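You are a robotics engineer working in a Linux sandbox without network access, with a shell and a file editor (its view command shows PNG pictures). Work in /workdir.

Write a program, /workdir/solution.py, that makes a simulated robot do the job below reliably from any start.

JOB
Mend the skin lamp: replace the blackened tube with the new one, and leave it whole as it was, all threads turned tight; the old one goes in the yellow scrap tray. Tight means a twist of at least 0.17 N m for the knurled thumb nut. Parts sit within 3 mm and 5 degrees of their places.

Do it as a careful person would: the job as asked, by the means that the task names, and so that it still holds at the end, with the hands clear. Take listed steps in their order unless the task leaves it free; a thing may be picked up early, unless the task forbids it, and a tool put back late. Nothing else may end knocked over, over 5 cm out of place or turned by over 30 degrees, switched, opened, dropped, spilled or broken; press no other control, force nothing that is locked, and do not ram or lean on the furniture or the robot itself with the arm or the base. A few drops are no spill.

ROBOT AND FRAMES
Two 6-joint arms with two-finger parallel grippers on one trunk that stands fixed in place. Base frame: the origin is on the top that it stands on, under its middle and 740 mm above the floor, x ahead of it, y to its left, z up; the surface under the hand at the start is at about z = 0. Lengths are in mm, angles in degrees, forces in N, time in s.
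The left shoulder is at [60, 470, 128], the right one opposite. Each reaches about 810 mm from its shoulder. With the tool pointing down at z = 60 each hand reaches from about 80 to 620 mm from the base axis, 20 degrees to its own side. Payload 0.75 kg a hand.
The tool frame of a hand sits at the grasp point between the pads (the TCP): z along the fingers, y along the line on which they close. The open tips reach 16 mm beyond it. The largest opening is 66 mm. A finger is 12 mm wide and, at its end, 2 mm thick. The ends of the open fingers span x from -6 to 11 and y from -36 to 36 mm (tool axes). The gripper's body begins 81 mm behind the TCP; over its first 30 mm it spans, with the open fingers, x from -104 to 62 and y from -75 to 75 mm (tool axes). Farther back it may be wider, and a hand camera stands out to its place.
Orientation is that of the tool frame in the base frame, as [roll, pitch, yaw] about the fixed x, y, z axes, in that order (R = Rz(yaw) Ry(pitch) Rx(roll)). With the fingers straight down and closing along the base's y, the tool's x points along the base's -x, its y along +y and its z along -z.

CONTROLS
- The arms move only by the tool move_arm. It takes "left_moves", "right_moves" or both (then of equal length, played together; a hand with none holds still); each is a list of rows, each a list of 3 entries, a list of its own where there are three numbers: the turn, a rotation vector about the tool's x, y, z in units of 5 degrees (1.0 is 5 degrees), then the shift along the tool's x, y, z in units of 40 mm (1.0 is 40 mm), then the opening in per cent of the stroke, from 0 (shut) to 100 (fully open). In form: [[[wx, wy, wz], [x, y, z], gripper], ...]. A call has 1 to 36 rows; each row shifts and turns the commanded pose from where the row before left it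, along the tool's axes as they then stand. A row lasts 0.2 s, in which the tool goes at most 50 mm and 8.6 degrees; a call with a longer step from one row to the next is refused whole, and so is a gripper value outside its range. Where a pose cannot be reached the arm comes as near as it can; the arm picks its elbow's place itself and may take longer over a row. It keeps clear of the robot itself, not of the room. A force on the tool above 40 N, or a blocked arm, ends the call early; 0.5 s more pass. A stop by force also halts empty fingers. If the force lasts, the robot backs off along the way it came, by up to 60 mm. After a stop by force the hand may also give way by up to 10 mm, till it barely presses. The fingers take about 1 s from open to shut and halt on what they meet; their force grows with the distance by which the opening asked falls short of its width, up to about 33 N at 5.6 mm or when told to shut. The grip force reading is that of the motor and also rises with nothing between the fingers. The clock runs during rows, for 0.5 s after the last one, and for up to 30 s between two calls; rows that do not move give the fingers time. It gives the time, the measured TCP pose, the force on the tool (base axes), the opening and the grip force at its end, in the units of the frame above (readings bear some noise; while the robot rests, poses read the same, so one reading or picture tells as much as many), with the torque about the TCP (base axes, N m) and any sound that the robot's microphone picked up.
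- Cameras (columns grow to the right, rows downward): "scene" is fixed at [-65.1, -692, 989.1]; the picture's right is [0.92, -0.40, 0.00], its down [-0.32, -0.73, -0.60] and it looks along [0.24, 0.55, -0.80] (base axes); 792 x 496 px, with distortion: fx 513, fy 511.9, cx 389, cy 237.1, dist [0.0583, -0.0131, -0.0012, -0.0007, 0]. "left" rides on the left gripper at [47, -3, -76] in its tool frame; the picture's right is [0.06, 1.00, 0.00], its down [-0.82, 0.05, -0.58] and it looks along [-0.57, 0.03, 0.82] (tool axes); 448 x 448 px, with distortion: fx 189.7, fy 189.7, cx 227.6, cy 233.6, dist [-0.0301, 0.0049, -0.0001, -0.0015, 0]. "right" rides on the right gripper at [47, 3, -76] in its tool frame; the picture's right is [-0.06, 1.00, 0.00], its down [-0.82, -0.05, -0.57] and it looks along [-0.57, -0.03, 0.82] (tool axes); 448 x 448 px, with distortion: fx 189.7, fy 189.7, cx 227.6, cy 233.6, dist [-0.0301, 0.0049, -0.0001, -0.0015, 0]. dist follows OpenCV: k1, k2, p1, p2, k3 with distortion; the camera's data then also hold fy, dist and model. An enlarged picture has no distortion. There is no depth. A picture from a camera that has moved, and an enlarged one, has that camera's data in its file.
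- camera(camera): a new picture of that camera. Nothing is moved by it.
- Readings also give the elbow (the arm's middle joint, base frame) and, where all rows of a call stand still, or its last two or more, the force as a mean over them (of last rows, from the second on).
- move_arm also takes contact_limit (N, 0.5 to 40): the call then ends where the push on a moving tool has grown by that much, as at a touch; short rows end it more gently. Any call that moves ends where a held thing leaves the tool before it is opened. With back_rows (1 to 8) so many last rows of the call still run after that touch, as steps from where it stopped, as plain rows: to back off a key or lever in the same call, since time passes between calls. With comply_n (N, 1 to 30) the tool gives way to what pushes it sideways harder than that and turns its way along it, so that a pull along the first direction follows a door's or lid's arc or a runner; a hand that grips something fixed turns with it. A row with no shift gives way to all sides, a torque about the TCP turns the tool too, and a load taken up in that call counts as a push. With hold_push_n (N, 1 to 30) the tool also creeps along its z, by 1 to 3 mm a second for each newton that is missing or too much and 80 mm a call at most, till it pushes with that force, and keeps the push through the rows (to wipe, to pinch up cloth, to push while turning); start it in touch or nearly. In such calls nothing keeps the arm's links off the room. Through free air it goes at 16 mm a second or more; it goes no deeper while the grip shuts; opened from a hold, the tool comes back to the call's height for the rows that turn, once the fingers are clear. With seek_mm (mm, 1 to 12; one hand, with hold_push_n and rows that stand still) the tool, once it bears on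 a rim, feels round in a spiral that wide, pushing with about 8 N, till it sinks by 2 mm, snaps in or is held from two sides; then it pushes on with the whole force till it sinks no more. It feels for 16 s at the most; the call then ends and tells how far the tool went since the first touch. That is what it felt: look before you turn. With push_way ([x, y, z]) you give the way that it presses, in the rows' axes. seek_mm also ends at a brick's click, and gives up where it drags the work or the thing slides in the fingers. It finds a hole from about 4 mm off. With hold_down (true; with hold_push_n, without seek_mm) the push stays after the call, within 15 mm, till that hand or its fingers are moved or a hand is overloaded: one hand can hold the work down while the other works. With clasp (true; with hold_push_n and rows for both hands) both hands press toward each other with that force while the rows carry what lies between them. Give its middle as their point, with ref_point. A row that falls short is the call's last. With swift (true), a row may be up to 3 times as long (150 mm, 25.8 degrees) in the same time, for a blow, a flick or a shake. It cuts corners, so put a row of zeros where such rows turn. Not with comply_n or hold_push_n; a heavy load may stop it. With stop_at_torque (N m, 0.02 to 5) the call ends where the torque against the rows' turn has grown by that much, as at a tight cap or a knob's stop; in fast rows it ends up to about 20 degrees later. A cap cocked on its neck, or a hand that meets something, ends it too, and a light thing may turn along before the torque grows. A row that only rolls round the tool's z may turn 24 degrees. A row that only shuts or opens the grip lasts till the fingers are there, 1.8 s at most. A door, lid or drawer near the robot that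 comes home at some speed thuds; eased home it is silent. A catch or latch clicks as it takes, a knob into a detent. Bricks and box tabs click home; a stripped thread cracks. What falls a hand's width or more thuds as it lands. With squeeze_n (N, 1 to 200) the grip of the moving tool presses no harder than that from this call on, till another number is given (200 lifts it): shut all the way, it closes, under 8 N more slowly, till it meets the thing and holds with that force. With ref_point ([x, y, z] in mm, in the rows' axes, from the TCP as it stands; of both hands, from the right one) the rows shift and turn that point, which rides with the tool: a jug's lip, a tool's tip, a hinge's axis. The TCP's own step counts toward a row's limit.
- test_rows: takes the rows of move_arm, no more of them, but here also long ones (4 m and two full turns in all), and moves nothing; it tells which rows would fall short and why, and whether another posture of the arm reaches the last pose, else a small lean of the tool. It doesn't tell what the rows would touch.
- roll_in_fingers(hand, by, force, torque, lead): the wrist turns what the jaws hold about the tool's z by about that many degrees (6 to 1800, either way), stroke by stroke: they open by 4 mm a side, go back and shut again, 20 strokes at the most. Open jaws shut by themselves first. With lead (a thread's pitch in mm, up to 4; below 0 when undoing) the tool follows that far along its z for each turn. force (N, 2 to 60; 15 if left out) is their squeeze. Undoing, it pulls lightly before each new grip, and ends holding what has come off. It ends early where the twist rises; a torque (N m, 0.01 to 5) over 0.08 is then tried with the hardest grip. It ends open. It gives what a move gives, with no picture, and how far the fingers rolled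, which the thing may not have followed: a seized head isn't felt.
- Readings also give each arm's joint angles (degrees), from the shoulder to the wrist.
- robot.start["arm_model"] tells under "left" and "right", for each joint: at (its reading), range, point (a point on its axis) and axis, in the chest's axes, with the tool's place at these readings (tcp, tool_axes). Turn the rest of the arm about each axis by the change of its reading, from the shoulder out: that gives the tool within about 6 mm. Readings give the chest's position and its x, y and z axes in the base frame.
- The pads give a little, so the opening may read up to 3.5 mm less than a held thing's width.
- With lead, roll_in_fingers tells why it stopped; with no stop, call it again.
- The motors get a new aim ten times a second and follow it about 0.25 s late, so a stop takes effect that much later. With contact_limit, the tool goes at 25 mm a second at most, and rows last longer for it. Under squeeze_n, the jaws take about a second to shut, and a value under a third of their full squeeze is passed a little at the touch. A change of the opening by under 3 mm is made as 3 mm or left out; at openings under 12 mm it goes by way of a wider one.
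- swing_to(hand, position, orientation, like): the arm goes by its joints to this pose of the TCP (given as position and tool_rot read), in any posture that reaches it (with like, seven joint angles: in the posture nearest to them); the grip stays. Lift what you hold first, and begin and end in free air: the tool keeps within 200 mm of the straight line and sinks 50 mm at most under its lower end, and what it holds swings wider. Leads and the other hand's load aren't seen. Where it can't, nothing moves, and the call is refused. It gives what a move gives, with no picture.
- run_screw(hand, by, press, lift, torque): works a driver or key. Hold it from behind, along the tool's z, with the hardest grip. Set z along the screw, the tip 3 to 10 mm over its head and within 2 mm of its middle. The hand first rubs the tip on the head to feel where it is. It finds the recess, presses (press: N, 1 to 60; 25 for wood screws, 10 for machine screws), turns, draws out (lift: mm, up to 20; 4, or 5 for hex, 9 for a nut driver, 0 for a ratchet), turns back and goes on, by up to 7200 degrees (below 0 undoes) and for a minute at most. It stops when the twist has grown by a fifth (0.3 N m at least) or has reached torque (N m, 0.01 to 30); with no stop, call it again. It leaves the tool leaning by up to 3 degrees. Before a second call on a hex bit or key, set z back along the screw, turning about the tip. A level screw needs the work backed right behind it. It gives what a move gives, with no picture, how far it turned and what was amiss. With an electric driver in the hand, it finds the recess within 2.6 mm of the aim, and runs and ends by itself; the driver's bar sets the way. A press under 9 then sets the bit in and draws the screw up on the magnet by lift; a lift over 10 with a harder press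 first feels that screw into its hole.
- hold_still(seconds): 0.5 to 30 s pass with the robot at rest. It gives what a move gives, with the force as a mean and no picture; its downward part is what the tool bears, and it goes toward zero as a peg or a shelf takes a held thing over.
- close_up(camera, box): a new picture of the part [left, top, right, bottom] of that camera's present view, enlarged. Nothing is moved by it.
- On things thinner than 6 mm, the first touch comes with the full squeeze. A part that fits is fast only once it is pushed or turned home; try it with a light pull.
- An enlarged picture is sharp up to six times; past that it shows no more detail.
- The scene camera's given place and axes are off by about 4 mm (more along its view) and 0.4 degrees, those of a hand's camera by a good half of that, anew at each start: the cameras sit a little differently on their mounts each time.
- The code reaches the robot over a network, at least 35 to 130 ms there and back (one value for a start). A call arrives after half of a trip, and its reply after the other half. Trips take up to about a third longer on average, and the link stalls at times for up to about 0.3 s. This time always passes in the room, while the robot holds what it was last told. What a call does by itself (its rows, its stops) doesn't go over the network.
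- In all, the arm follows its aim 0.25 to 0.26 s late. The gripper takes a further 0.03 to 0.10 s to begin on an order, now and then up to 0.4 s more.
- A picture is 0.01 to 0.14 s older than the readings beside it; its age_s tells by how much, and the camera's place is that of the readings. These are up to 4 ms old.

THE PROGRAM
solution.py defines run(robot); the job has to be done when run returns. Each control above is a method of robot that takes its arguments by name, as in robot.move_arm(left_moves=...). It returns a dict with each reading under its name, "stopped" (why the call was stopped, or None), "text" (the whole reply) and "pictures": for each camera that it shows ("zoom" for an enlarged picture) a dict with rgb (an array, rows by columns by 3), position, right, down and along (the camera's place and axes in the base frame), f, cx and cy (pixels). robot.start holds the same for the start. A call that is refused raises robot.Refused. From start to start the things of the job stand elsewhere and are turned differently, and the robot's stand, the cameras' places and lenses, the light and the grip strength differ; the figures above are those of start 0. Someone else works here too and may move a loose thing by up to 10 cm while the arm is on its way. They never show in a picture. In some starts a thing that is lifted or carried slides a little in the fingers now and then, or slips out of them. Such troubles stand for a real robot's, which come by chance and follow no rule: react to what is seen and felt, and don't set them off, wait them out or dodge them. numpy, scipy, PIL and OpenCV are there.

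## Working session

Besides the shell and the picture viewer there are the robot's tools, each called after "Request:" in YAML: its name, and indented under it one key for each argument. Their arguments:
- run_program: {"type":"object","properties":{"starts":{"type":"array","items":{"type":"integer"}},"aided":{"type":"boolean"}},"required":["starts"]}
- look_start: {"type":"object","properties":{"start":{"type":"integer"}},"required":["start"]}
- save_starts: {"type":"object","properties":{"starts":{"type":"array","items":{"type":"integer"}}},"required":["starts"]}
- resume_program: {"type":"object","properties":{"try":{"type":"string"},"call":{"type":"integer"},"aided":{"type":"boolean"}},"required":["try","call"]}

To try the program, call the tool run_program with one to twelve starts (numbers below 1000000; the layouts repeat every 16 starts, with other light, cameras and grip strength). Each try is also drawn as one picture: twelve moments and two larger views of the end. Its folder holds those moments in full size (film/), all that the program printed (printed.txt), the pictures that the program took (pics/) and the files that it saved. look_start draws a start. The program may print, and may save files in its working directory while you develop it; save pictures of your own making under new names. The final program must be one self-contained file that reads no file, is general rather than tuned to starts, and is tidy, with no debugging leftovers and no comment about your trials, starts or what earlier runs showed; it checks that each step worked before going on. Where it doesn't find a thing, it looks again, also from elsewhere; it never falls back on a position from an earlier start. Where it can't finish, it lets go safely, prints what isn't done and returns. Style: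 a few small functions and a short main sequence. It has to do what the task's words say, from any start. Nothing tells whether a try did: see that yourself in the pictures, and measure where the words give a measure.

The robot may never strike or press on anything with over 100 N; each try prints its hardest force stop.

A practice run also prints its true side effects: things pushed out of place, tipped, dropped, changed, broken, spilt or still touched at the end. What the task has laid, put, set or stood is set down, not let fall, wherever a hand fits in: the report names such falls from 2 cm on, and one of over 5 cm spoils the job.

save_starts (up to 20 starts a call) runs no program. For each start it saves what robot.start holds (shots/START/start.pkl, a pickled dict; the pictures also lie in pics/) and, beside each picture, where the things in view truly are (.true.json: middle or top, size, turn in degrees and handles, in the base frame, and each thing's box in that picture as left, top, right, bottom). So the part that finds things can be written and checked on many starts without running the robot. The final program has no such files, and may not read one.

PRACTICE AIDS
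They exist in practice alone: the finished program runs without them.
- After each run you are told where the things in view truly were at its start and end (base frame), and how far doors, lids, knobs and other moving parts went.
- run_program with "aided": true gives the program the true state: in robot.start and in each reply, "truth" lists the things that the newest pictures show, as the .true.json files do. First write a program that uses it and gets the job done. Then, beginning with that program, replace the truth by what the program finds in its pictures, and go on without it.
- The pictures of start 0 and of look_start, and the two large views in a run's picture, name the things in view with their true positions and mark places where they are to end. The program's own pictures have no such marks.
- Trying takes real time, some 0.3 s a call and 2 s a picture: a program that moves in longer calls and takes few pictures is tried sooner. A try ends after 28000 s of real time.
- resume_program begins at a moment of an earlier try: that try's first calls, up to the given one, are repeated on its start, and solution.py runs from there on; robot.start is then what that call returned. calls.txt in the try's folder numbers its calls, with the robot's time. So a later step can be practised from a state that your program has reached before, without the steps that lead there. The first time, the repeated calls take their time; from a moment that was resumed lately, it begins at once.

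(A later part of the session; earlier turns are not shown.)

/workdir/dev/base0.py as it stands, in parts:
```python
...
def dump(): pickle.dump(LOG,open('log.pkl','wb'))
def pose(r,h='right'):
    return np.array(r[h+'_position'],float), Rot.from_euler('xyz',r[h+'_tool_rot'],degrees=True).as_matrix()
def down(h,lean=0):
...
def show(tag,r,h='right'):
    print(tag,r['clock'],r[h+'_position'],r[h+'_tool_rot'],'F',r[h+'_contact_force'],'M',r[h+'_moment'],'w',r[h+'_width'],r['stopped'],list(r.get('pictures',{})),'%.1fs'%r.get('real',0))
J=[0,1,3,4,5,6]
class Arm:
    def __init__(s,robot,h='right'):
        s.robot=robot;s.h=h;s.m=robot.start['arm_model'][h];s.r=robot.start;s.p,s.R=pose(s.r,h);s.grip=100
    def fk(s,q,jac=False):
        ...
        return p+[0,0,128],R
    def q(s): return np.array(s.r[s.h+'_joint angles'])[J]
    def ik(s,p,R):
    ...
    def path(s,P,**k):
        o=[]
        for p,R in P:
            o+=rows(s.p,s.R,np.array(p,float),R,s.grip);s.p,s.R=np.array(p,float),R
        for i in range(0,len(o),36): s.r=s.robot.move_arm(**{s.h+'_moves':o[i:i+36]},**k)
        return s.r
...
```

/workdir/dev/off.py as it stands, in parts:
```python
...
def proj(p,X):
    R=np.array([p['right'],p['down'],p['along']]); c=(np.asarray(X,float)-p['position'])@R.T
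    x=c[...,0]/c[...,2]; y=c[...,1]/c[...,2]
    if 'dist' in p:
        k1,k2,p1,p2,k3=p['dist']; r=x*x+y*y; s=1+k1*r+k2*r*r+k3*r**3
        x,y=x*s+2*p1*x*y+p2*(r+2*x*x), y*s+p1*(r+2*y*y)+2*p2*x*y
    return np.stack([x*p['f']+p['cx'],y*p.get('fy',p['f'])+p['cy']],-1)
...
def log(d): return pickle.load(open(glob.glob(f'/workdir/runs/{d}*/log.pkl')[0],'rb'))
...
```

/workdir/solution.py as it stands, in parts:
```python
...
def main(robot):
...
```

```bash
cd /workdir && cat > dev/lib1.py <<'EOF'
import numpy as np, cv2
from scipy.spatial.transform import Rotation
from numpy.linalg import inv, norm
UP = np.array([0., 0., 1.])
def frame(R=None, p=(0, 0, 0)):
    T = np.eye(4); T[:3, 3] = p
    if R is not None: T[:3, :3] = R[:3, :3]
    return T
def shift(*p): return frame(None, p)
def apply(T, P): return np.asarray(P, float) @ T[:3, :3].T + T[:3, 3]
def rot(w): return Rotation.from_rotvec(w, degrees=True).as_matrix()
def rotvec(R): return Rotation.from_matrix(R[:3, :3]).as_rotvec(degrees=True)
def unit(v): return v / (norm(v, axis=-1, keepdims=True) + 1e-12)
def down(heading, lean=0): return rot([0, 0, heading]) @ np.diag([-1., 1, -1]) @ rot([0, -lean, 0])
def gap(A, B): return np.r_[A[:3, 3] - B[:3, 3], rotvec(A @ inv(B))]
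def nudge(T, d): return frame(rot(d[3:]) @ T[:3, :3], T[:3, 3] + d[:3])

class View:
    def __init__(s, p):
        s.rgb = cv2.GaussianBlur(p['rgb'].astype(np.float32), (0, 0), 0.7)
        s.pose = frame(Rotation.from_matrix(np.array([p['right'], p['down'], p['along']]).T).as_matrix(), p['position'])
        s.f = np.array([p['f'], p.get('fy', p['f'])]); s.c = np.array([p['cx'], p['cy']]) - OFF
        s.dist = np.array(p.get('dist', [0] * 5), float)
        r, g, b = cv2.split(s.rgb)
        s.maps = dict(purple=np.clip(((b - g) / (b + g + 12) - .05) / .1, 0, 1), light=np.log((r + g + b) / 3 + 15))
        s.blind = np.ones(r.shape, np.uint8); s.blind[4:-4, 4:-4] = 0
    def px(s, P):
        z = np.maximum(P[..., 2], 1); x = P[..., 0] / z; y = P[..., 1] / z
        k1, k2, p1, p2, k3 = s.dist; r = np.minimum(x * x + y * y, 4); k = 1 + k1 * r + k2 * r * r
        return np.stack([x * k + 2 * p1 * x * y + p2 * (r + 2 * x * x), y * k + p1 * (r + 2 * y * y) + 2 * p2 * x * y], -1) * s.f + s.c
    def ray(s, uv):
        xy = cv2.undistortPoints(((np.asarray(uv, float) - s.c) / s.f).reshape(-1, 1, 2), np.eye(3), s.dist).reshape(-1, 2)
        return np.c_[xy, np.ones(len(xy))]
    def hide(s, P):
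        cv2.fillConvexPoly(s.blind, cv2.convexHull(np.clip(s.px(P), -3000, 3000).astype(np.int32)), 1)
OFF = 0.5
def sample(im, uv):
    m = uv.astype(np.float32).reshape(len(uv), -1, 2)
    return cv2.remap(im, m[..., 0], m[..., 1], cv2.INTER_LINEAR, borderMode=cv2.BORDER_REPLICATE).reshape(uv.shape[:-1] + im.shape[2:])

def find_edges(v, T, edges, reach):
    """edges: (points, tangents, outward, map name, sign). Returns where each is seen."""
    P, A, N, name, sign = edges
    C = apply(T, P); u = v.px(C)
    n = unit((v.px(apply(T, P + A * .1)) - u)[:, ::-1] * [1, -1])
    n *= np.sign(((v.px(apply(T, P + N * .1)) - u) * n).sum(1))[:, None]
    shown = (sample(v.blind, u) == 0) & (C[:, 2] > 10)
    o = np.arange(-reach - 2, reach + 2.01, .5)
    pr = sample(v.maps[name], u[:, None] + n[:, None] * o[:, None]) * sign
    step = (pr[:, :-8] + pr[:, 2:-6] - pr[:, 6:-2] - pr[:, 8:]) / 2; o = o[4:-4]
    i = (step * (1 - .5 * (o / reach) ** 2)).argmax(1); k = np.arange(len(P))
    u = u + n * o[i, None]; ok = shown & (step[k, i] > .4)
    f = np.arange(-3.5, 3.51, .5)
    col = sample(v.rgb, u[:, None] + n[:, None] * f[:, None])
    g = ((col[:, 3:] - col[:, :-3]) * unit(col[:, -3] - col[:, 2])[:, None]).sum(2); f = f[3:] - .75
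    j = g[:, 1:-1].argmax(1) + 1; a, b, c = g[k, j - 1], g[k, j], g[k, j + 1]
    u = u + n * (f[j] + .5 * np.clip((a - c) / (2 * (a - 2 * b + c) - 1e-6), -1, 1))[:, None]
    return u, n, ok & (b >= a) & (b >= c) & (sample(v.blind, u) == 0), shown

def fit(views, model, T, prior=(8, 4), reaches=(16, 8, 4, 2, 2), pivot=(0, 0, 100), dbg=None):
    T0 = T; pivot = np.array(pivot, float); stiff = 1 / np.repeat(prior, 6 // len(prior)) ** 2.
    for reach in reaches:
        E = [e for e in model(inv(T)[:3, 3]) if len(e[0])]; M = []; total = 0
        for v in views:
            U, n, ok, shown = map(np.concatenate, zip(*[find_edges(v, T, e, reach) for e in E]))
            M.append((v, np.concatenate([e[0] for e in E])[ok], U[ok], n[ok])); total += shown.sum()
        for it in range(5):
            Jm, r = [], []
            for v, P, U, n in M:
                C = apply(T, P); u = v.px(C); r.append(((U - u) * n).sum(1))
                G = np.stack([((v.px(C + e * .01) - u) * n).sum(1) * 100 for e in np.eye(3)], 1)
                Jm.append(np.c_[G, np.radians(np.cross(C - pivot, G))])
            Jm, r = np.concatenate(Jm), np.concatenate(r)
            s = max(reach / (1 + it), .5); w = .5 / (1 + (r / s) ** 2) ** 2 / s ** 2
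            D = T @ inv(T0); off = np.r_[apply(D, pivot) - pivot, rotvec(D)]
            d = np.linalg.solve(Jm.T @ (Jm * w[:, None]) + np.diag(stiff), Jm.T @ (w * r) - stiff * off)
            Q = rot(d[3:]); T = frame(Q, pivot - Q @ pivot + d[:3]) @ T
    if dbg is not None:
        N = np.concatenate([e[2] for e in E])[ok]
        dbg.update(M=M, r=r, N=N, P=M[-1][1], mm=r[-len(N):] / (G * (N @ T[:3, :3].T)).sum(1), tag=np.concatenate([[i] * len(e[0]) for i, e in enumerate(E)])[ok], E=E)
    good = (abs(r) < .8).sum()
    return T, good, good / max(total, 1)

def box(cx, cy, hx, hy, r, step=3):
    P, N = [], []
    for sg in (1, -1):
        for t in np.linspace(-1, 1, int(2 * (hx - r) / step) + 2): P.append((cx + t * (hx - r), cy + sg * hy)); N.append((0, sg))
        for t in np.linspace(-1, 1, int(2 * (hy - r) / step) + 2): P.append((cx + sg * hx, cy + t * (hy - r))); N.append((sg, 0))
    return np.array(P, float), np.array(N, float)
def prism(o, z0, z1, eye, hole=False):
    P, N = o; N = -N if hole else N
    f = ((eye[:2] - P) * N).sum(1) > 0; N = np.c_[N, 0 * f]
    return np.c_[P, np.where(f, z0, z1)], np.cross(N, UP), N
def unhidden(e, eye, solids):
    P = e[0]; keep = np.ones(len(P), bool)
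    for lo, hi in solids:
        d = eye - P + 1e-9; a, b = (np.array(lo) - P) / d, (np.array(hi) - P) / d
        keep &= np.maximum(np.minimum(a, b).max(1), 0) >= np.maximum(a, b).min(1)
    return tuple(x[keep] for x in e)
WINDOWS = [np.concatenate(a) for a in zip(*[box(x, y, 19.5, 12.75, 2) for x in (-43, 0, 43) for y in (-50, 50)])]
RIM, HOOD = box(0, 0, 100, 76, 10), box(0, 0, 50, 24, 7)
def cover(eye):
    hood = [((-51, -25, 45.1), (51, 25, 66))]
    return [(*unhidden(prism(RIM, 22, 45, eye), eye, hood), 'purple', 1), (*unhidden(prism(WINDOWS, 42, 45, eye, True), eye, hood), 'purple', 1),
            (*prism(HOOD, 45, 65, eye), 'purple', -1)]
def finger_edges(w):
    P, A, N = [], [], []
    a, b, c = np.array([7.9, 0, 16]), np.array([-2.1, 0, 16]), np.array([7.9, 1.43, 16])
    for s in (1, -1):
        for p, q, n, out in ((b, b + np.array([-.357, .1, -1]) * 40, 20, (-1, -1, 0)), (a, b, 10, (0, -1, 1)), (a, c, 1, (1, 0, 0)), (c, c + np.array([.202, .42, -1]) * 30, 20, (1, 0, 0))):
            for t in (np.arange(n) + 1) / (n + 1):
                P.append((p + (q - p) * t + [0, w / 2, 0]) * [1, s, 1]); A.append(unit(q - p) * [1, s, 1]); N.append(np.array(out) * [1, s, 1.])
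    return [(np.array(P), np.array(A), np.array(N), 'light', -1.5)]
def hide_fingers(v, T, w):
    for s in (1, -1):
        P = np.array([(x, s * (w / 2 + y), z) for z, xs, ys in ((17, (-3, 9.5), (-1.5, 3)), (-50, (-27, 23), (5, 30))) for x in xs for y in ys])
        v.hide(apply(T, np.concatenate([P[:4] * (1 - t) + P[4:] * t for t in np.linspace(0, 1.3, 6)])))

JOINTS = [0, 1, 3, 4, 5, 6]
class Hand:
    def __init__(s, robot, side):
        s.robot, s.side, s.r, s.grip = robot, side, robot.start, 100
        s.model = robot.start['arm_model'][side]
        s.eye = inv(s.read()) @ View(robot.start['pictures'][side]).pose
        s.error = np.zeros(6)
    def get(s, name): return np.array(s.r[f'{s.side}_{name}'], float)
    def read(s): return frame(Rotation.from_euler('xyz', s.get('tool_rot'), degrees=True).as_matrix(), s.get('position'))
    def pose(s): return nudge(s.read(), s.error)
    def jacobian(s):
        T, cols, m = shift(*s.r['chest position']), [], s.model
        for j in JOINTS:
            a, c = T[:3, :3] @ m['axis'][j], apply(T, m['point'][j])
            cols.append(np.r_[np.radians(np.cross(a, s.get('position') - c)), a])
            Q = rot(a * (s.get('joint angles')[j] - m['at'][j])); T = frame(Q, c - Q @ c) @ T
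        return np.array(cols).T
    def rows(s, path, step=30):
        T, out = s.read(), []
        for G in path:
            d = gap(G, T); n = int(max(1, np.ceil(norm(d[:3]) / step), np.ceil(norm(d[3:]) / 8)))
            for _ in range(n):
                R = T[:3, :3].T; out.append([(R @ d[3:] / n / 5).tolist(), (R @ d[:3] / n / 40).tolist(), s.grip]); T = nudge(T, d / n)
        return out
    def play(s, rows, **k):
        for i in range(0, len(rows), 36):
            s.r = s.robot.move_arm(**{s.side + '_moves': rows[i:i + 36]}, **k)
            if s.r['stopped']: break
        return s.r['stopped']
    def go(s, *path, step=30, **k): return s.play(s.rows([nudge(T, -s.error) for T in path], step), **k)
    def by(s, x, y, z, **k): return s.go(shift(x, y, z) @ s.pose(), **k)
    def jaws(s, mm, **k):
        s.grip = float(np.clip(mm / 66 * 100, 0, 100)); return s.go(s.pose(), **k)
    def settle(s, T, amp=1.4):
        J = s.jacobian(); up = np.linalg.solve(J, [0, 0, 12, 0, 0, 0]); way = np.sign(up)
        way[[0, 3, 5]] = 1, -np.sign(J[:3, 0] @ J[:3, 3]), 1
        d = J @ (way * np.maximum(abs(up), amp))
        return s.go(*[nudge(T, d * k) for k in (1, 1, .7, .4, .2, .07, 0)])
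    def view(s, box=None):
        p = s.robot.camera(camera=s.side)['pictures'][s.side] if box is None else s.robot.close_up(camera=s.side, box=box)['pictures']['zoom']
        return View(p)
    def calibrate(s):
        v = s.view([130, 110, 330, 310]); E = finger_edges(s.get('width'))
        T, good, part = fit([v], lambda eye: E, inv(s.eye), (2, .15))
        print('calib', gap(inv(T), s.eye), good, part); s.eye = inv(T)
    def locate(s, model, O, prior=(8, 4), box=None):
        v = s.view(box); hide_fingers(v, inv(s.eye), s.get('width'))
        T, good, part = fit([v], model, inv(s.pose() @ s.eye) @ O, prior)
        s.error = gap(O @ inv(s.eye @ T), s.read()); print('  locate', s.error, good, round(part, 2))
EOF
cat > dev/harness.py <<'EOF'

import time, pickle
np.set_printoptions(precision=2, suppress=True, linewidth=200)
LOG = []
class Logged:
    def __init__(s, r): s.r = r; s.start = r.start; s.Refused = r.Refused; LOG.append(('start', {}, r.start))
    def __getattr__(s, n):
        f = getattr(s.r, n)
        def g(**k):
            t = time.time(); o = f(**k); o['real'] = time.time() - t; LOG.append((n, k, o)); return o
        return g
def show(tag, h):
    r = h.r; s = h.side
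    extra = [l for l in r['text'].split('\n') if not l.startswith(('left', 'right', 'chest', 'clock'))]
    print(f'#{len(LOG)-1}', tag, r['clock'], h.pose()[:3, 3].round(1), 'F', r[s + '_contact_force'], 'M', r[s + '_moment'], 'w', r[s + '_width'], r[s + '_grasp_force'], r['stopped'], extra)
def truth(*names):
    t = [r for n, k, r in LOG if r.get('truth')][-1]['truth']
    print('   truth', [(o['name'], o.get('centre'), o['yaw'], o.get('tilt')) for o in t if any(n in o['name'] for n in names)])
def run(robot):
    try: main(Logged(robot))
    finally: pickle.dump(LOG, open('log.pkl', 'wb'))
EOF
cat > /tmp/a.py <<'EOF'
import sys; sys.path.insert(0,'/workdir/dev')
from off import *
import lib1,time
from lib1 import *
LAMP=frame(rot([0,0,90]),[134,-130,0])
ims=[];D={};stats={}
for run in ('004_start8','004_start10'):
  L=log(run);D[run]=[];X=None
  for n,k,r in L:
    if 'right_position' in r: last=r; H=frame(Rot.from_euler('xyz',r['right_tool_rot'],degrees=True).as_matrix(),r['right_position'])
    if n=='close_up' and k['camera']=='right':
        v=View(r['pictures']['zoom']);E=finger_edges(last['right_width']);T,g,p=fit([v],lambda e:E,inv(v.pose)@H,(2,.15));print('cal',gap(inv(T),inv(H)@v.pose),g,p)
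        if X is None: X=inv(T)
  c=0
  for n,k,r in L:
    if 'right_position' in r: last=r; H=frame(Rot.from_euler('xyz',r['right_tool_rot'],degrees=True).as_matrix(),r['right_position'])
    if n=='camera':
        c+=1
        v=View(r['pictures']['right']);hide_fingers(v,inv(X),last['right_width'])
        t0=time.time();d={};T,ni,med=fit([v],cover,inv(H@X)@LAMP,dbg=d)
        Ht=LAMP@inv(T)@inv(X)
        if c%2: print(H[:3,3],last['right_tool_rot'][2],gap(Ht,H),ni,round(med,2),round(time.time()-t0,2))
        D[run].append((last,H,Ht,ni,med))
        if ni>150:
            for t,N,P,m,e in zip(d['tag'],d['N'],d['P'],d['mm'],d['r']):
                if abs(e)<2.5: stats.setdefault((int(t),int(abs(N[1])),round(float(P@N),1),int(P[2])),[]).append(m)
for k in sorted(stats): print(k,len(stats[k]),np.median(stats[k]).round(2),np.std(stats[k]).round(2))
pickle.dump(D,open('/tmp/D.pkl','wb'))
EOF
python3 /tmp/a.py
```

```text
cal [ 0.86  0.43 -1.61 -0.12 -0.08  0.06] 61 0.7439024390243902
cal [ 0.85  0.56 -1.54 -0.05  0.03  0.15] 100 0.9803921568627451
cal [ 1.48  0.4  -2.87 -0.06  0.01  0.04] 95 0.9313725490196079
[ 134.4 -218.4  200.2] -90.5 [-0.07 -5.61 -1.22 -0.59  1.19  0.11] 339 0.61 0.03
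[ 134.6 -216.1  113.9] -89.9 [ 1.27 -6.29 -1.17 -0.68  1.34 -0.28] 326 0.67 0.04
[ 135.7 -217.7  108.5] -134.7 [ 1.32 -5.99 -0.92 -0.65  1.34 -0.29] 254 0.67 0.03
[ 135.6 -218.5  108.6] -179.5 [ 0.81 -5.52 -1.06 -0.74  0.98 -0.33] 189 0.68 0.03
[ 135.7 -217.6  106.8] -45.1 [-3.08 -6.34  0.79 -0.61 -1.17 -0.6 ] 203 0.54 0.03
[ 136.7 -133.9  107.8] -89.7 [ 2.4  -6.4  -0.79 -0.7   1.33 -0.24] 321 0.71 0.04
[ 185.1 -131.6  108.6] -89.9 [ 1.88 -5.93 -0.95 -0.52  1.58 -0.22] 253 0.66 0.03
[ 135.3 -131.1  169.4] -89.9 [ 1.87 -6.17 -0.83 -0.83  1.41  0.04] 352 0.66 0.04
[138.7 -45.4 175.7] -90.0 [ 2.64 -5.12 -0.87 -0.89  1.35  0.16] 285 0.71 0.04
[135.3 -42.4 111.4] -89.7 [ 3.05 -6.33 -0.94 -0.81  1.3  -0.12] 232 0.79 0.04
[136.1 -44.7 103.5] -179.6 [ 2.29 -5.71 -0.86 -1.1   0.89 -0.05] 204 0.56 0.03
[135.6 -43.  105.5] 100.4 [ 2.97 -5.09 -1.13 -1.43  1.21 -0.17] 304 0.68 0.04
[ 135.1 -127.   144.1] -179.9 [ 1.53 -5.53 -0.96 -1.07  1.08 -0.07] 395 0.77 0.04
[ 134.  -217.1  106.9] -90.1 [ 1.49 -6.26 -0.6  -0.69  1.36 -0.29] 319 0.66 0.04
[ 135.6 -217.5  148.9] -89.6 [ 0.81 -4.83 -2.12 -0.45  1.24 -0.01] 339 0.64 0.04
[ 259.4 -300.8  148. ] -90.3 [ 0.96 -3.31  3.29 -0.29  1.9  -0.02] 185 0.7 0.03
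[ 260.9 -398.5  149.8] -70.0 [-1.05 -1.53  0.62  0.96  1.45 -0.19] 306 0.59 0.03
[ 260.6 -399.   149.5] -89.6 [-0.12 -3.3   2.84  0.69  1.54 -0.14] 218 0.64 0.03
[ 260.8 -399.4  149.3] -89.7 [ 0. -0.  0. -0. -0. -0.] 0 0.0 0.03
cal [-0.06 -0.45  0.46  0.01  0.    0.1 ] 68 0.8717948717948718
cal [-0.25 -0.29  0.64  0.05  0.01  0.13] 94 0.9215686274509803
cal [-0.41 -0.71  1.42  0.03  0.03 -0.  ] 93 0.9117647058823529
[ 136.2 -218.9  200.6] -90.4 [ 1.74  6.33  1.53  1.4  -4.37  2.29] 349 0.66 0.03
[ 136.3 -215.7  114.2] -90.0 [ 0.55  8.28  1.12  1.4  -3.89  3.39] 302 0.63 0.04
[ 136.1 -218.8  107.5] -135.1 [ 1.24  8.46  1.74  1.25 -3.32  3.5 ] 235 0.58 0.03
[ 136.3 -218.8  107.4] 180.0 [ 0.51  8.89  1.56  1.13 -3.52  3.58] 209 0.64 0.04
[ 135.9 -219.   106.8] -45.4 [ 0.99  8.22  1.39  1.31 -3.83  3.54] 211 0.53 0.04
[ 137.1 -133.6  107.9] -89.9 [-0.66  9.37  1.83  1.57 -3.6   3.44] 288 0.68 0.04
[ 185.  -132.   107.4] -90.2 [ 0.14  8.51  1.51  0.97 -3.71  3.43] 253 0.69 0.04
[ 136.5 -130.7  169.8] -90.0 [ 0.5   8.4   1.85  1.45 -3.87  2.64] 366 0.73 0.04
[137.4 -46.4 176.1] -90.1 [-0.87  9.29  2.51  1.59 -3.81  2.24] 237 0.76 0.04
[136.4 -43.7 110.5] -89.9 [-2.53  9.69  2.01  1.66 -3.74  3.03] 196 0.77 0.03
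[136.  -44.5 103.8] -179.7 [-2.76 10.34  2.38  1.5  -3.5   3.11] 191 0.64 0.03
[136.2 -43.4 103.9] 100.2 [-2.36 10.98  2.16  1.5  -3.28  3.13] 277 0.64 0.04
[ 136.  -128.1  144.4] -180.0 [-0.15  9.49  2.03  1.25 -3.55  2.95] 389 0.75 0.04
[ 135.8 -215.9  108.7] -90.2 [ 0.47  8.21  1.27  1.37 -3.9   3.48] 294 0.62 0.03
[ 134.8 -216.5  148. ] -89.4 [ 0.1   6.09  2.09  1.06 -4.44  2.57] 337 0.63 0.04
[ 257.3 -300.7  148.5] -90.1 [ 4.77  0.91  5.18 -1.94 -3.99  3.03] 171 0.64 0.02
[ 260.4 -397.9  151.9] -70.2 [-3.61 29.42  3.34 -1.6  -4.95  1.48] 200 0.39 0.02
[ 259.8 -399.8  149.6] -90.0 [-0.28 15.48 -8.74  0.78 -3.76  1.63] 121 0.37 0.02
[ 259.6 -399.4  149.6] -90.2 [ 0.  0.  0.  0. -0. -0.] 0 0.0 0.02
(0, 0, 100.0, 22) 1278 -0.02 0.35
(0, 0, 100.0, 45) 2585 -0.01 1.15
(0, 1, 76.0, 22) 534 0.05 0.42
(0, 1, 76.0, 45) 5198 0.02 0.18
(1, 0, -62.5, 42) 663 -0.01 1.93
(1, 0, -62.5, 45) 484 0.08 0.52
(1, 0, -19.5, 42) 770 0.25 1.59
(1, 0, -19.5, 45) 755 0.02 0.97
(1, 0, 23.5, 42) 762 -0.04 1.26
(1, 0, 23.5, 45) 706 0.2 1.41
(1, 1, -62.8, 42) 1974 -0.91 1.28
(1, 1, -62.8, 45) 241 -0.01 0.59
(1, 1, 37.2, 42) 731 -0.04 0.39
(1, 1, 37.2, 45) 2530 -0.04 0.85
(2, 0, 50.0, 45) 136 0.14 0.88
(2, 0, 50.0, 65) 683 -1.79 1.78
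(2, 1, 24.0, 45) 410 -0.06 0.5
(2, 1, 24.0, 65) 2108 -0.13 0.81
```

```bash
cd /workdir && cat > dev/e.py <<'EOF'
LAMP=frame(rot([0,0,90]),[134,-130,0])
def main(robot):
    h=Hand(robot,'right')
    h.go(frame(down(90),(260,-400,170))); h.jaws(40); h.calibrate(); h.grip=100
    h.go(frame(down(90),(134,-190,170))); h.locate(cover,LAMP)
    for y in (-43,-217):
        T=frame(down(90),(134,y,90))
        h.go(shift(0,0,30)@T)
        for i in range(4):
            h.settle(T); a=gap(h.pose(),T); h.locate(cover,LAMP,(3,1.5)); print('settle',a,gap(h.pose(),T))
        for i in range(4):
            h.by(0,0,-6); a=gap(h.pose(),T);h.locate(cover,LAMP,(3,1.5)); print('down',a,gap(h.pose(),T))
        if y==-43: h.by(0,0,50)
    h.jaws(32); show('pre',h); h.locate(cover,LAMP,(3,1.5))
    for i in range(6):
        h.r=robot.roll_in_fingers(hand='right',by=-360,lead=-1.0); show('roll',h); h.locate(cover,LAMP,(3,1.5)); print(gap(h.pose(),T)); robot.camera(camera='scene'); truth('nut','cover')
        if h.get('width')<27: break
    print(h.r['text'])
EOF
cat dev/lib1.py dev/harness.py dev/e.py > solution.py
```

```text
(no output)
```

Request:
run_program:
  starts: [10]
  aided: true

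```text
start 10: the program ran to its end; ended at 393 s after 60 calls; force stops 0; side effects: none; picture: runs/005_start10/film.png
truly, at the start (base frame, mm): lamp front cover middle [134.0, -130.0, 43.0], turned -90.0 degrees; white tube middle [84.0, -130.0, 30.0], turned -90.0 degrees; new tube middle [302.0, -351.0, 8.0], turned -165.0 degrees; knurled thumb nut middle [134.0, -43.0, 53.0], turned -90.0 degrees; knurled thumb nut middle [134.0, -217.0, 53.0], turned -90.0 degrees; blackened tube middle [184.0, -130.0, 30.0], turned -90.0 degrees; yellow scrap tray top [254.0, 160.0, 4.0], turned -90.0 degrees; lens tissue box middle [559.0, 420.0, 25.0], turned -79.0 degrees; tube packing rest middle [306.0, -488.0, 10.0], turned -66.0 degrees; skin lamp body middle [134.0, -198.0, 28.0], turned -90.0 degrees; leaflet middle [476.0, -16.0, 133.0], turned -91.0 degrees; yellow scrap tray middle [254.0, 160.0, 14.0], turned -90.0 degrees; drying beads tub middle [559.0, 800.0, 45.0], turned -102.0 degrees
truly, at the end (base frame, mm): lamp front cover middle [128.0, -129.0, 43.0], turned -94.0 degrees; white tube middle [78.0, -125.0, 30.0], turned -94.0 degrees; new tube middle [302.0, -351.0, 8.0], turned -165.0 degrees; knurled thumb nut middle [135.0, -42.0, 53.0], turned -94.0 degrees; knurled thumb nut middle [122.0, -216.0, 56.0], turned 47.0 degrees; blackened tube middle [178.0, -133.0, 30.0], turned -94.0 degrees; yellow scrap tray top [254.0, 160.0, 4.0], turned -90.0 degrees; skin lamp body middle [123.0, -196.0, 28.0], turned -94.0 degrees; lens tissue box middle [559.0, 420.0, 25.0], turned -79.0 degrees; tube packing rest middle [306.0, -488.0, 10.0], turned -66.0 degrees; leaflet middle [476.0, -16.0, 133.0], turned -91.0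 degrees; yellow scrap tray middle [254.0, 160.0, 14.0], turned -90.0 degrees; drying beads tub middle [559.0, 800.0, 45.0], turned -102.0 degrees
 53.0], -90.0, 0), ('knurled thumb nut', [133.0, -219.0, 55.0], -91.0, 0)]
#49 roll 193.0 [ 132.1 -212.1   66.9] F [1.8, 4.2, 2.8] M [-0.21, 0.09, 0.06] w 66.1 0.0 None ['fingers rolled: -44.0', 'strokes: 3']
  locate [ 3.5   5.4   0.51  1.59 -3.07  5.7 ] 159 0.76
[ -0.9    0.4  -22.79   0.85   2.14 160.96]
   truth [('lamp front cover', [134.0, -126.0, 43.0], -92.0, 0), ('knurled thumb nut', [137.0, -39.0, 53.0], -92.0, 0), ('knurled thumb nut', [131.0, -213.0, 55.0], -50.0, 0)]
#52 roll 261.9 [ 128.6 -218.4   73.5] F [-1.2, -3.7, -0.2] M [0.03, -0.01, 0.02] w 66.1 0.0 None ['fingers rolled: -140.0', 'strokes: 2']
  locate [ 6.24  3.86  0.42  1.46 -3.13  6.07] 108 0.63
[ -2.66  -2.94 -16.58  -0.21   2.69 139.49]
   truth [('lamp front cover', [133.0, -125.0, 43.0], -92.0, 0), ('knurled thumb nut', [136.0, -38.0, 53.0], -92.0, 0), ('knurled thumb nut', [129.0, -212.0, 55.0], 85.0, 0)]
#55 roll 323.8 [ 129.7 -221.5   69.5] F [2.2, 6.9, -0.1] M [-0.21, 0.01, 0.03] w 65.5 0.1 None ['fingers rolled: -57.0', 'strokes: 2']
  locate [ 6.62  6.06  0.69  1.64 -3.09  6.75] 111 0.66
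[ -3.88  -2.34 -20.21  -1.5    2.75 139.79]
   truth [('lamp front cover', [133.0, -127.0, 43.0], -93.0, 0), ('knurled thumb nut', [137.0, -40.0, 53.0], -93.0, 0), ('knurled thumb nut', [129.0, -214.0, 56.0], 138.0, 0)]
#58 roll 392.7 [ 126.3 -220.3   64.7] F [0.5, -0.1, 0.9] M [0.02, -0.02, 0.01] w 65.8 0.0 None ['fingers rolled: -282.0', 'strokes: 3']
  locate [13.04  8.22  0.83  1.91 -3.02  8.47] 108 0.65
[ -1.26  -1.18 -25.17  -2.68   0.45 140.32]
   truth [('lamp front cover', [128.0, -129.0, 43.0], -94.0, 0), ('knurled thumb nut', [135.0, -42.0, 53.0], -94.0, 0), ('knurled thumb nut', [122.0, -216.0, 56.0], 47.0, 0)]
clock: 392.7
left_position: [395.8, 469.0, 250.3]
left_tool_rot: [179.9, -0.8, 179.9]
left_contact_force: [3.2, -0.1, 3.6]
left_mean force: [3.58, 0.19, 2.73]
left_moment: [-0.09, 0.24, 0.01]
left_width: 66.1
left_grasp_force: 0.1
left_joint angles: [0.3, -3.8, 0.0, 90.2, -0.1, 94.5, 0.1]
left_elbow: [99.0, 470.0, 430.9]
right_position: [119.7, -226.4, 64.0]
right_tool_rot: [178.8, 3.1, 41.9]
right_contact_force: [0.5, -0.1, 0.9]
right_mean force: [0.02, -0.21, 0.06]
right_moment: [0.02, -0.02, 0.01]
right_width: 65.8
right_grasp_force: 0.0
right_joint angles: [75.7, -8.5, 0.0, 133.0, 0.8, 58.6, -146.8]
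right_elbow: [64.2, -456.1, 434.0]
chest position: [-0.2, -0.2, 128.0]
chest axes: [[1.0, 0.0, 0.0], [0.0, 1.0, 0.0], [0.0, 0.0, 1.0]]
fingers rolled: -282.0
strokes: 3
```

```bash
cd /workdir && head -46 runs/005_start10/printed.txt | cut -c1-220
```

```text
calib [-0.15 -0.47  0.57 -0.02 -0.    0.19] 91 0.8921568627450981
  locate [ 1.53  7.43  1.54  1.58 -3.82  2.75] 334 0.64
  locate [-2.07  9.04  1.43  1.58 -3.52  3.07] 175 0.73
settle [-5.47  5.83  5.14  0.34 -0.5   0.51] [-9.07  7.44  5.03  0.33 -0.2   0.84]
  locate [-1.96  8.9   1.48  1.58 -3.63  3.21] 194 0.78
settle [-0.27 -0.56 -2.77 -0.12  0.03 -0.08] [-0.16 -0.7  -2.72 -0.12 -0.09  0.05]
  locate [-2.17  8.59  1.49  1.58 -3.59  3.15] 195 0.78
settle [ 1.14  0.4   2.68  0.2   0.32 -0.23] [ 0.93  0.09  2.69  0.2   0.37 -0.28]
  locate [-2.26  9.01  1.33  1.52 -3.63  3.18] 197 0.8
settle [-0.17  0.49  0.19  0.16  0.05  0.31] [-0.26  0.91  0.03  0.1   0.01  0.34]
  locate [-2.15  8.97  1.26  1.56 -3.55  3.23] 169 0.7
down [-0.46  0.61 -6.07  0.09  0.    0.44] [-0.35  0.57 -6.14  0.13  0.08  0.49]
  locate [-2.05  9.01  1.29  1.54 -3.52  3.27] 174 0.75
down [  0.05   0.97 -12.44   0.13   0.08   0.49] [  0.15   1.01 -12.41   0.1    0.11   0.53]
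  locate [-2.44  9.22  1.21  1.56 -3.5   3.4 ] 172 0.75
down [  0.45   1.01 -18.61   0.01   0.11   0.42] [  0.06   1.22 -18.69   0.03   0.13   0.55]
  locate [-2.62  9.02  1.46  1.52 -3.48  3.37] 147 0.67
down [  0.06   1.12 -24.39   0.13   0.13   0.56] [ -0.12   0.92 -24.14   0.08   0.15   0.53]
  locate [ 1.    7.01  0.73  1.21 -3.78  3.58] 304 0.64
settle [ 1.28 -1.68  4.36  0.42 -0.54  0.05] [ 4.9  -3.69  3.63  0.11 -0.85  0.24]
  locate [ 0.88  7.23  0.48  1.27 -3.81  3.67] 305 0.65
settle [-1.4   0.31 -0.17 -0.17  0.06 -0.07] [-1.52  0.53 -0.42 -0.11  0.03  0.02]
  locate [ 0.95  7.18  0.61  1.26 -3.83  3.66] 294 0.62
settle [ 0.38  0.03 -0.32 -0.12 -0.17  0.12] [ 0.45 -0.02 -0.19 -0.13 -0.19  0.1 ]
  locate [ 1.04  6.98  0.64  1.2  -3.71  3.66] 297 0.63
settle [ 0.65  0.28 -0.29  0.08  0.21 -0.08] [ 0.74  0.08 -0.26  0.02  0.33 -0.08]
  locate [ 0.95  6.99  0.21  1.24 -3.64  3.69] 295 0.63
down [ 0.54 -0.52 -5.26  0.03  0.34 -0.18] [ 0.45 -0.51 -5.69  0.06  0.4  -0.15]
  locate [ 0.69  7.09  0.43  1.26 -3.66  3.78] 311 0.67
down [  0.55  -0.41 -11.69   0.07   0.4   -0.25] [  0.29  -0.31 -11.47   0.09   0.38  -0.15]
  locate [ 0.58  7.24  0.39  1.26 -3.68  3.86] 292 0.63
down [  0.19  -0.11 -17.67   0.09   0.39  -0.25] [  0.08   0.04 -17.71   0.1    0.37  -0.18]
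  locate [ 0.31  7.38  0.96  1.2  -3.55  3.9 ] 288 0.66
down [  0.38   0.24 -24.21   0.1    0.37  -0.18] [  0.11   0.38 -23.64   0.03   0.5   -0.14]
#41 pre 35.4 [ 133.3 -216.2   66.5] F [0.2, 1.3, 5.8] M [-0.26, 0.03, 0.04] w 31.8 0.0 None []
  locate [ 0.42  7.17  0.51  1.35 -3.44  3.98] 163 0.73
#43 roll 83.5 [ 133.4 -219.    65. ] F [1.5, 2.0, -0.1] M [-0.04, -0.03, 0.05] w 37.1 0.0 None ['fingers rolled: -360.0', 'strokes: 5']
  locate [ 2.42  9.79  0.4   1.23 -3.1   4.21] 99 0.56
[  1.42   0.59 -25.1    1.14   1.65 117.19]
   truth [('lamp front cover', [133.0, -131.0, 43.0], -90.0, 0), ('knurled thumb nut', [134.0, -44.0, 53.0], -90.0, 0), ('knurled thumb nut', [133.0, -218.0, 54.0], -92.0, 0)]
#46 roll 118.9 [ 134.1 -217.1   65.3] F [-0.1, 0.2, 0.5] M [-0.03, -0.03, 0.03] w 38.1 0.2 None ['fingers rolled: -360.0', 'strokes: 3']
  locate [ 2.54  9.87  0.2   1.3  -3.04  4.2 ] 104 0.58
[  0.24  -0.03 -24.9    1.32   1.99 116.08]
   truth [('lamp front cover', [133.0, -132.0, 43.0], -90.0, 0), ('knurled thumb nut', [134.0, -45.0, 53.0], -90.0, 0), ('knurled thumb nut', [133.0, -219.0, 55.0], -91.0, 0)]
#49 roll 193.0 [ 132.1 -212.1   66.9] F [1.8, 4.2, 2.8] M [-0.21, 0.09, 0.06] w 66.1 0.0 None ['fingers rolled: -44.0', 'strokes: 3']
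  locate [ 3.5   5.4   0.51  1.59 -3.07  5.7 ] 159 0.76
```

View /workdir/runs/005_start10/film.png

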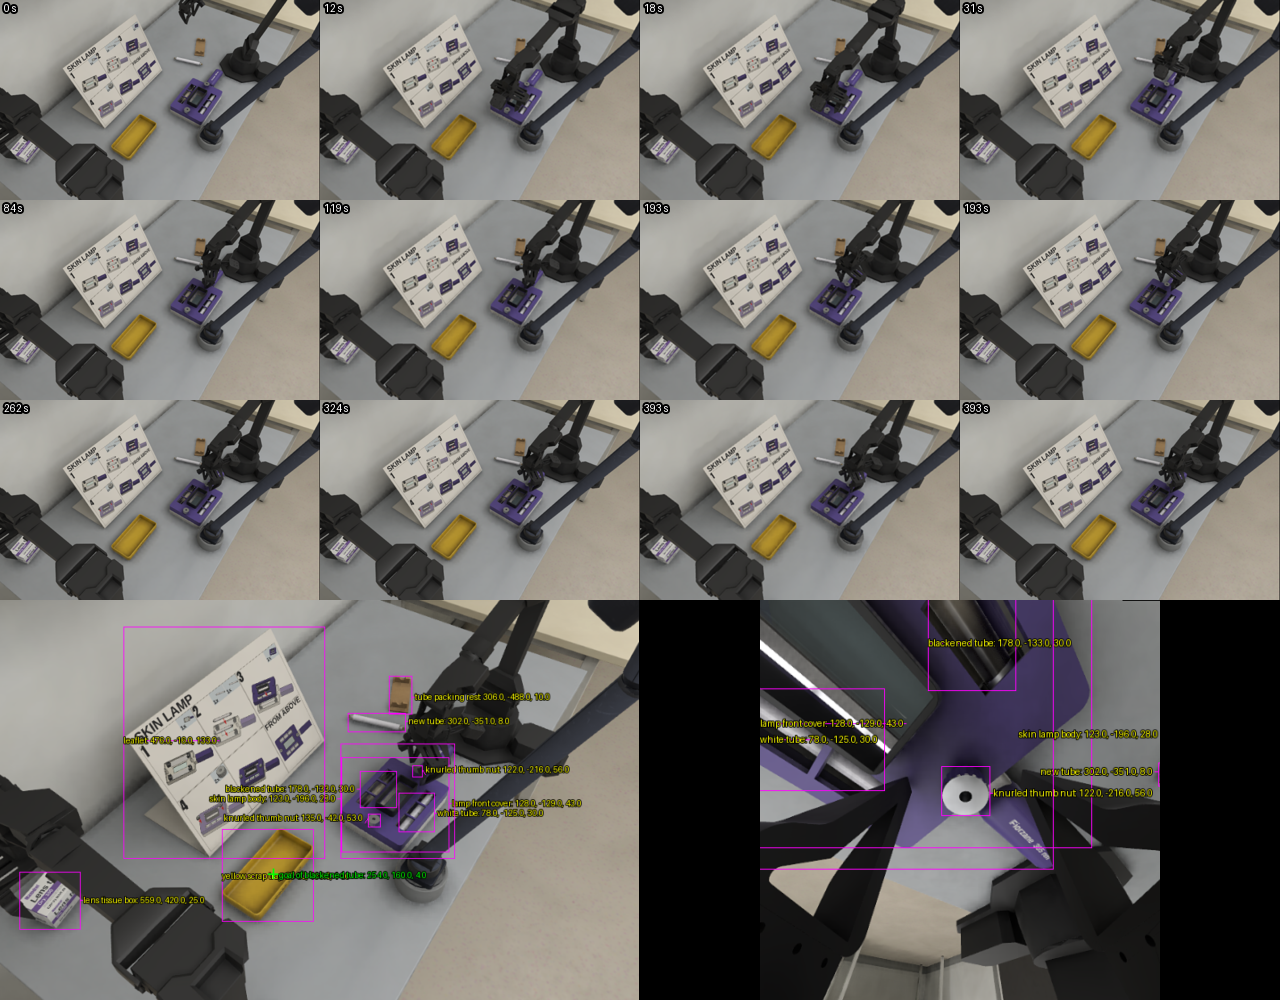

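```bash
cd /workdir && python3 -c "
import sys; sys.path.insert(0,'dev')
from off import *
L=log('005_start10'); print(sum(r.get('real',0) for n,k,r in L),[round(r['real']) for n,k,r in L if n.startswith('roll')])"; cat > dev/e.py <<'EOF'
LAMP=frame(rot([0,0,90]),[134,-130,0])
def roll(h,deg,dz=0,per=24,**k):
    n=int(np.ceil(abs(deg)/per)); return h.play([[[0,0,deg/n/5],[0,0,dz/n/40],h.grip]]*n,**k)
def main(robot):
    h=Hand(robot,'right')
    h.go(frame(down(90),(260,-400,170))); h.jaws(40); h.calibrate(); h.grip=100
    h.go(frame(down(90),(134,-190,170))); h.locate(cover,LAMP)
    y=-43
    T=frame(down(-80),(134,y,85))
    h.go(shift(0,0,30)@T)
    for i in range(4):
        h.settle(T); h.locate(cover,LAMP,(3,1.5)); print('settle',gap(h.pose(),T))
    h.jaws(34)
    h.by(0,0,-20,step=6); h.locate(cover,LAMP,(3,1.5)); print('down',gap(h.pose(),T))
    for i in range(14):
        h.jaws(0,squeeze_n=15); show('shut',h)
        roll(h,-325,-.9); show('roll',h)
        h.jaws(32)
        roll(h,325); show('back',h)
        h.locate(cover,LAMP,(3,1.5)); print(gap(h.pose(),T)); truth('nut','cover')
    h.view([170,130,290,250])
EOF
cat dev/lib1.py dev/harness.py dev/e.py > solution.py
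```

```text
328.42165207862854 [56, 36, 52, 49, 43, 56]
```

Request:
run_program:
  starts: [10]
  aided: true

```text
start 10: the program ran to its end; ended at 150 s after 88 calls; force stops 0; side effects: none; picture: runs/006_start10/film.png
truly, at the start (base frame, mm): lamp front cover middle [134.0, -130.0, 43.0], turned -90.0 degrees; white tube middle [84.0, -130.0, 30.0], turned -90.0 degrees; new tube middle [302.0, -351.0, 8.0], turned -165.0 degrees; knurled thumb nut middle [134.0, -43.0, 53.0], turned -90.0 degrees; knurled thumb nut middle [134.0, -217.0, 53.0], turned -90.0 degrees; blackened tube middle [184.0, -130.0, 30.0], turned -90.0 degrees; yellow scrap tray top [254.0, 160.0, 4.0], turned -90.0 degrees; lens tissue box middle [559.0, 420.0, 25.0], turned -79.0 degrees; tube packing rest middle [306.0, -488.0, 10.0], turned -66.0 degrees; skin lamp body middle [134.0, -198.0, 28.0], turned -90.0 degrees; leaflet middle [476.0, -16.0, 133.0], turned -91.0 degrees; yellow scrap tray middle [254.0, 160.0, 14.0], turned -90.0 degrees; drying beads tub middle [559.0, 800.0, 45.0], turned -102.0 degrees
truly, at the end (base frame, mm): lamp front cover middle [134.0, -134.0, 43.0], turned -90.0 degrees; white tube middle [84.0, -133.0, 30.0], turned -90.0 degrees; new tube middle [302.0, -351.0, 8.0], turned -165.0 degrees; knurled thumb nut middle [134.0, -46.0, 59.0], turned 137.0 degrees; knurled thumb nut middle [134.0, -221.0, 53.0], turned -90.0 degrees; blackened tube middle [184.0, -134.0, 30.0], turned -90.0 degrees; yellow scrap tray top [254.0, 160.0, 4.0], turned -90.0 degrees; skin lamp body middle [134.0, -201.0, 28.0], turned -90.0 degrees; yellow scrap tray middle [254.0, 160.0, 14.0], turned -90.0 degrees; lens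 tissue box middle [559.0, 420.0, 25.0], turned -79.0 degrees; leaflet middle [476.0, -16.0, 133.0], turned -91.0 degrees; drying beads tub middle [559.0, 800.0, 45.0], turned -102.0 degrees
 -3.31  3.21] 169 0.73
[  0.12   0.07 -14.46  -1.12   0.21   0.32]
   truth [('lamp front cover', [134.0, -133.0, 43.0], -90.0, 0), ('knurled thumb nut', [134.0, -46.0, 59.0], -78.0, 0), ('knurled thumb nut', [134.0, -220.0, 53.0], -90.0, 0)]
#68 shut 115.7 [134.1 -42.6  70.7] F [-1.4, -3.4, 0.4] M [0.23, 0.0, -0.03] w 23.4 12.3 None []
#69 roll 119.1 [134.  -42.3  71.7] F [0.4, 3.9, 0.6] M [-0.16, 0.12, -0.04] w 23.4 12.4 None []
#71 back 123.4 [134.7 -42.4  71.6] F [-0.6, 0.8, -2.2] M [0.05, 0.12, -0.03] w 32.2 0.0 None []
  locate [-1.93 13.42  1.32  1.47 -3.3   3.15] 165 0.71
[  0.57   0.52 -13.38  -1.07   0.13  -0.04]
   truth [('lamp front cover', [134.0, -133.0, 43.0], -90.0, 0), ('knurled thumb nut', [134.0, -46.0, 59.0], -115.0, 0), ('knurled thumb nut', [134.0, -220.0, 53.0], -90.0, 0)]
#73 shut 124.6 [134.5 -42.9  71.6] F [-0.7, 0.2, 0.1] M [-0.06, 0.11, -0.03] w 23.4 13.0 None []
#74 roll 128.1 [133.6 -42.6  72.9] F [0.3, 1.7, -0.2] M [-0.02, 0.14, -0.08] w 23.4 13.0 None []
#76 back 132.4 [133.8 -42.4  72.9] F [-0.3, 1.5, -3.1] M [0.16, -0.06, 0.02] w 32.2 0.0 None []
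  locate [-1.63 13.98  1.24  1.36 -3.29  3.18] 164 0.66
[  0.07   1.18 -12.16  -1.33   0.31   0.27]
   truth [('lamp front cover', [134.0, -133.0, 43.0], -90.0, 0), ('knurled thumb nut', [134.0, -46.0, 59.0], -151.0, 0), ('knurled thumb nut', [134.0, -220.0, 53.0], -90.0, 0)]
#78 shut 133.8 [134.6 -41.9  72.8] F [0.3, 3.2, -0.1] M [0.08, 0.12, -0.07] w 23.1 12.2 None []
#79 roll 137.2 [134.3 -42.2  73.2] F [-0.2, 2.1, -0.3] M [0.15, 0.09, -0.05] w 23.1 12.8 None []
#81 back 141.4 [135.1 -42.4  73.1] F [0.0, 0.2, -3.4] M [0.14, -0.16, 0.02] w 32.2 0.0 None []
  locate [-2.32 13.97  1.28  1.43 -3.41  3.3 ] 169 0.67
[  0.38   0.57 -11.82  -1.36   0.17   0.39]
   truth [('lamp front cover', [134.0, -133.0, 43.0], -90.0, 0), ('knurled thumb nut', [134.0, -47.0, 59.0], 173.0, 0), ('knurled thumb nut', [134.0, -220.0, 53.0], -90.0, 0)]
#83 shut 142.7 [134.4 -42.5  73.2] F [0.8, 5.5, 0.0] M [-0.27, 0.04, 0.02] w 23.4 12.6 None []
#84 roll 146.0 [133.7 -42.2  74.5] F [1.0, 4.2, -1.1] M [0.1, 0.03, -0.01] w 23.4 13.2 None []
#86 back 150.3 [134.1 -41.6  74.4] F [-0.5, 0.6, -4.0] M [0.22, -0.04, 0.0] w 32.2 0.0 None []
  locate [-2.14 14.05  1.49  1.45 -3.29  3.29] 162 0.64
[  0.26   1.45 -10.41  -1.21   0.22   0.09]
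   truth [('lamp front cover', [134.0, -134.0, 43.0], -90.0, 0), ('knurled thumb nut', [134.0, -46.0, 59.0], 137.0, 0), ('knurled thumb nut', [134.0, -221.0, 53.0], -90.0, 0)]
```

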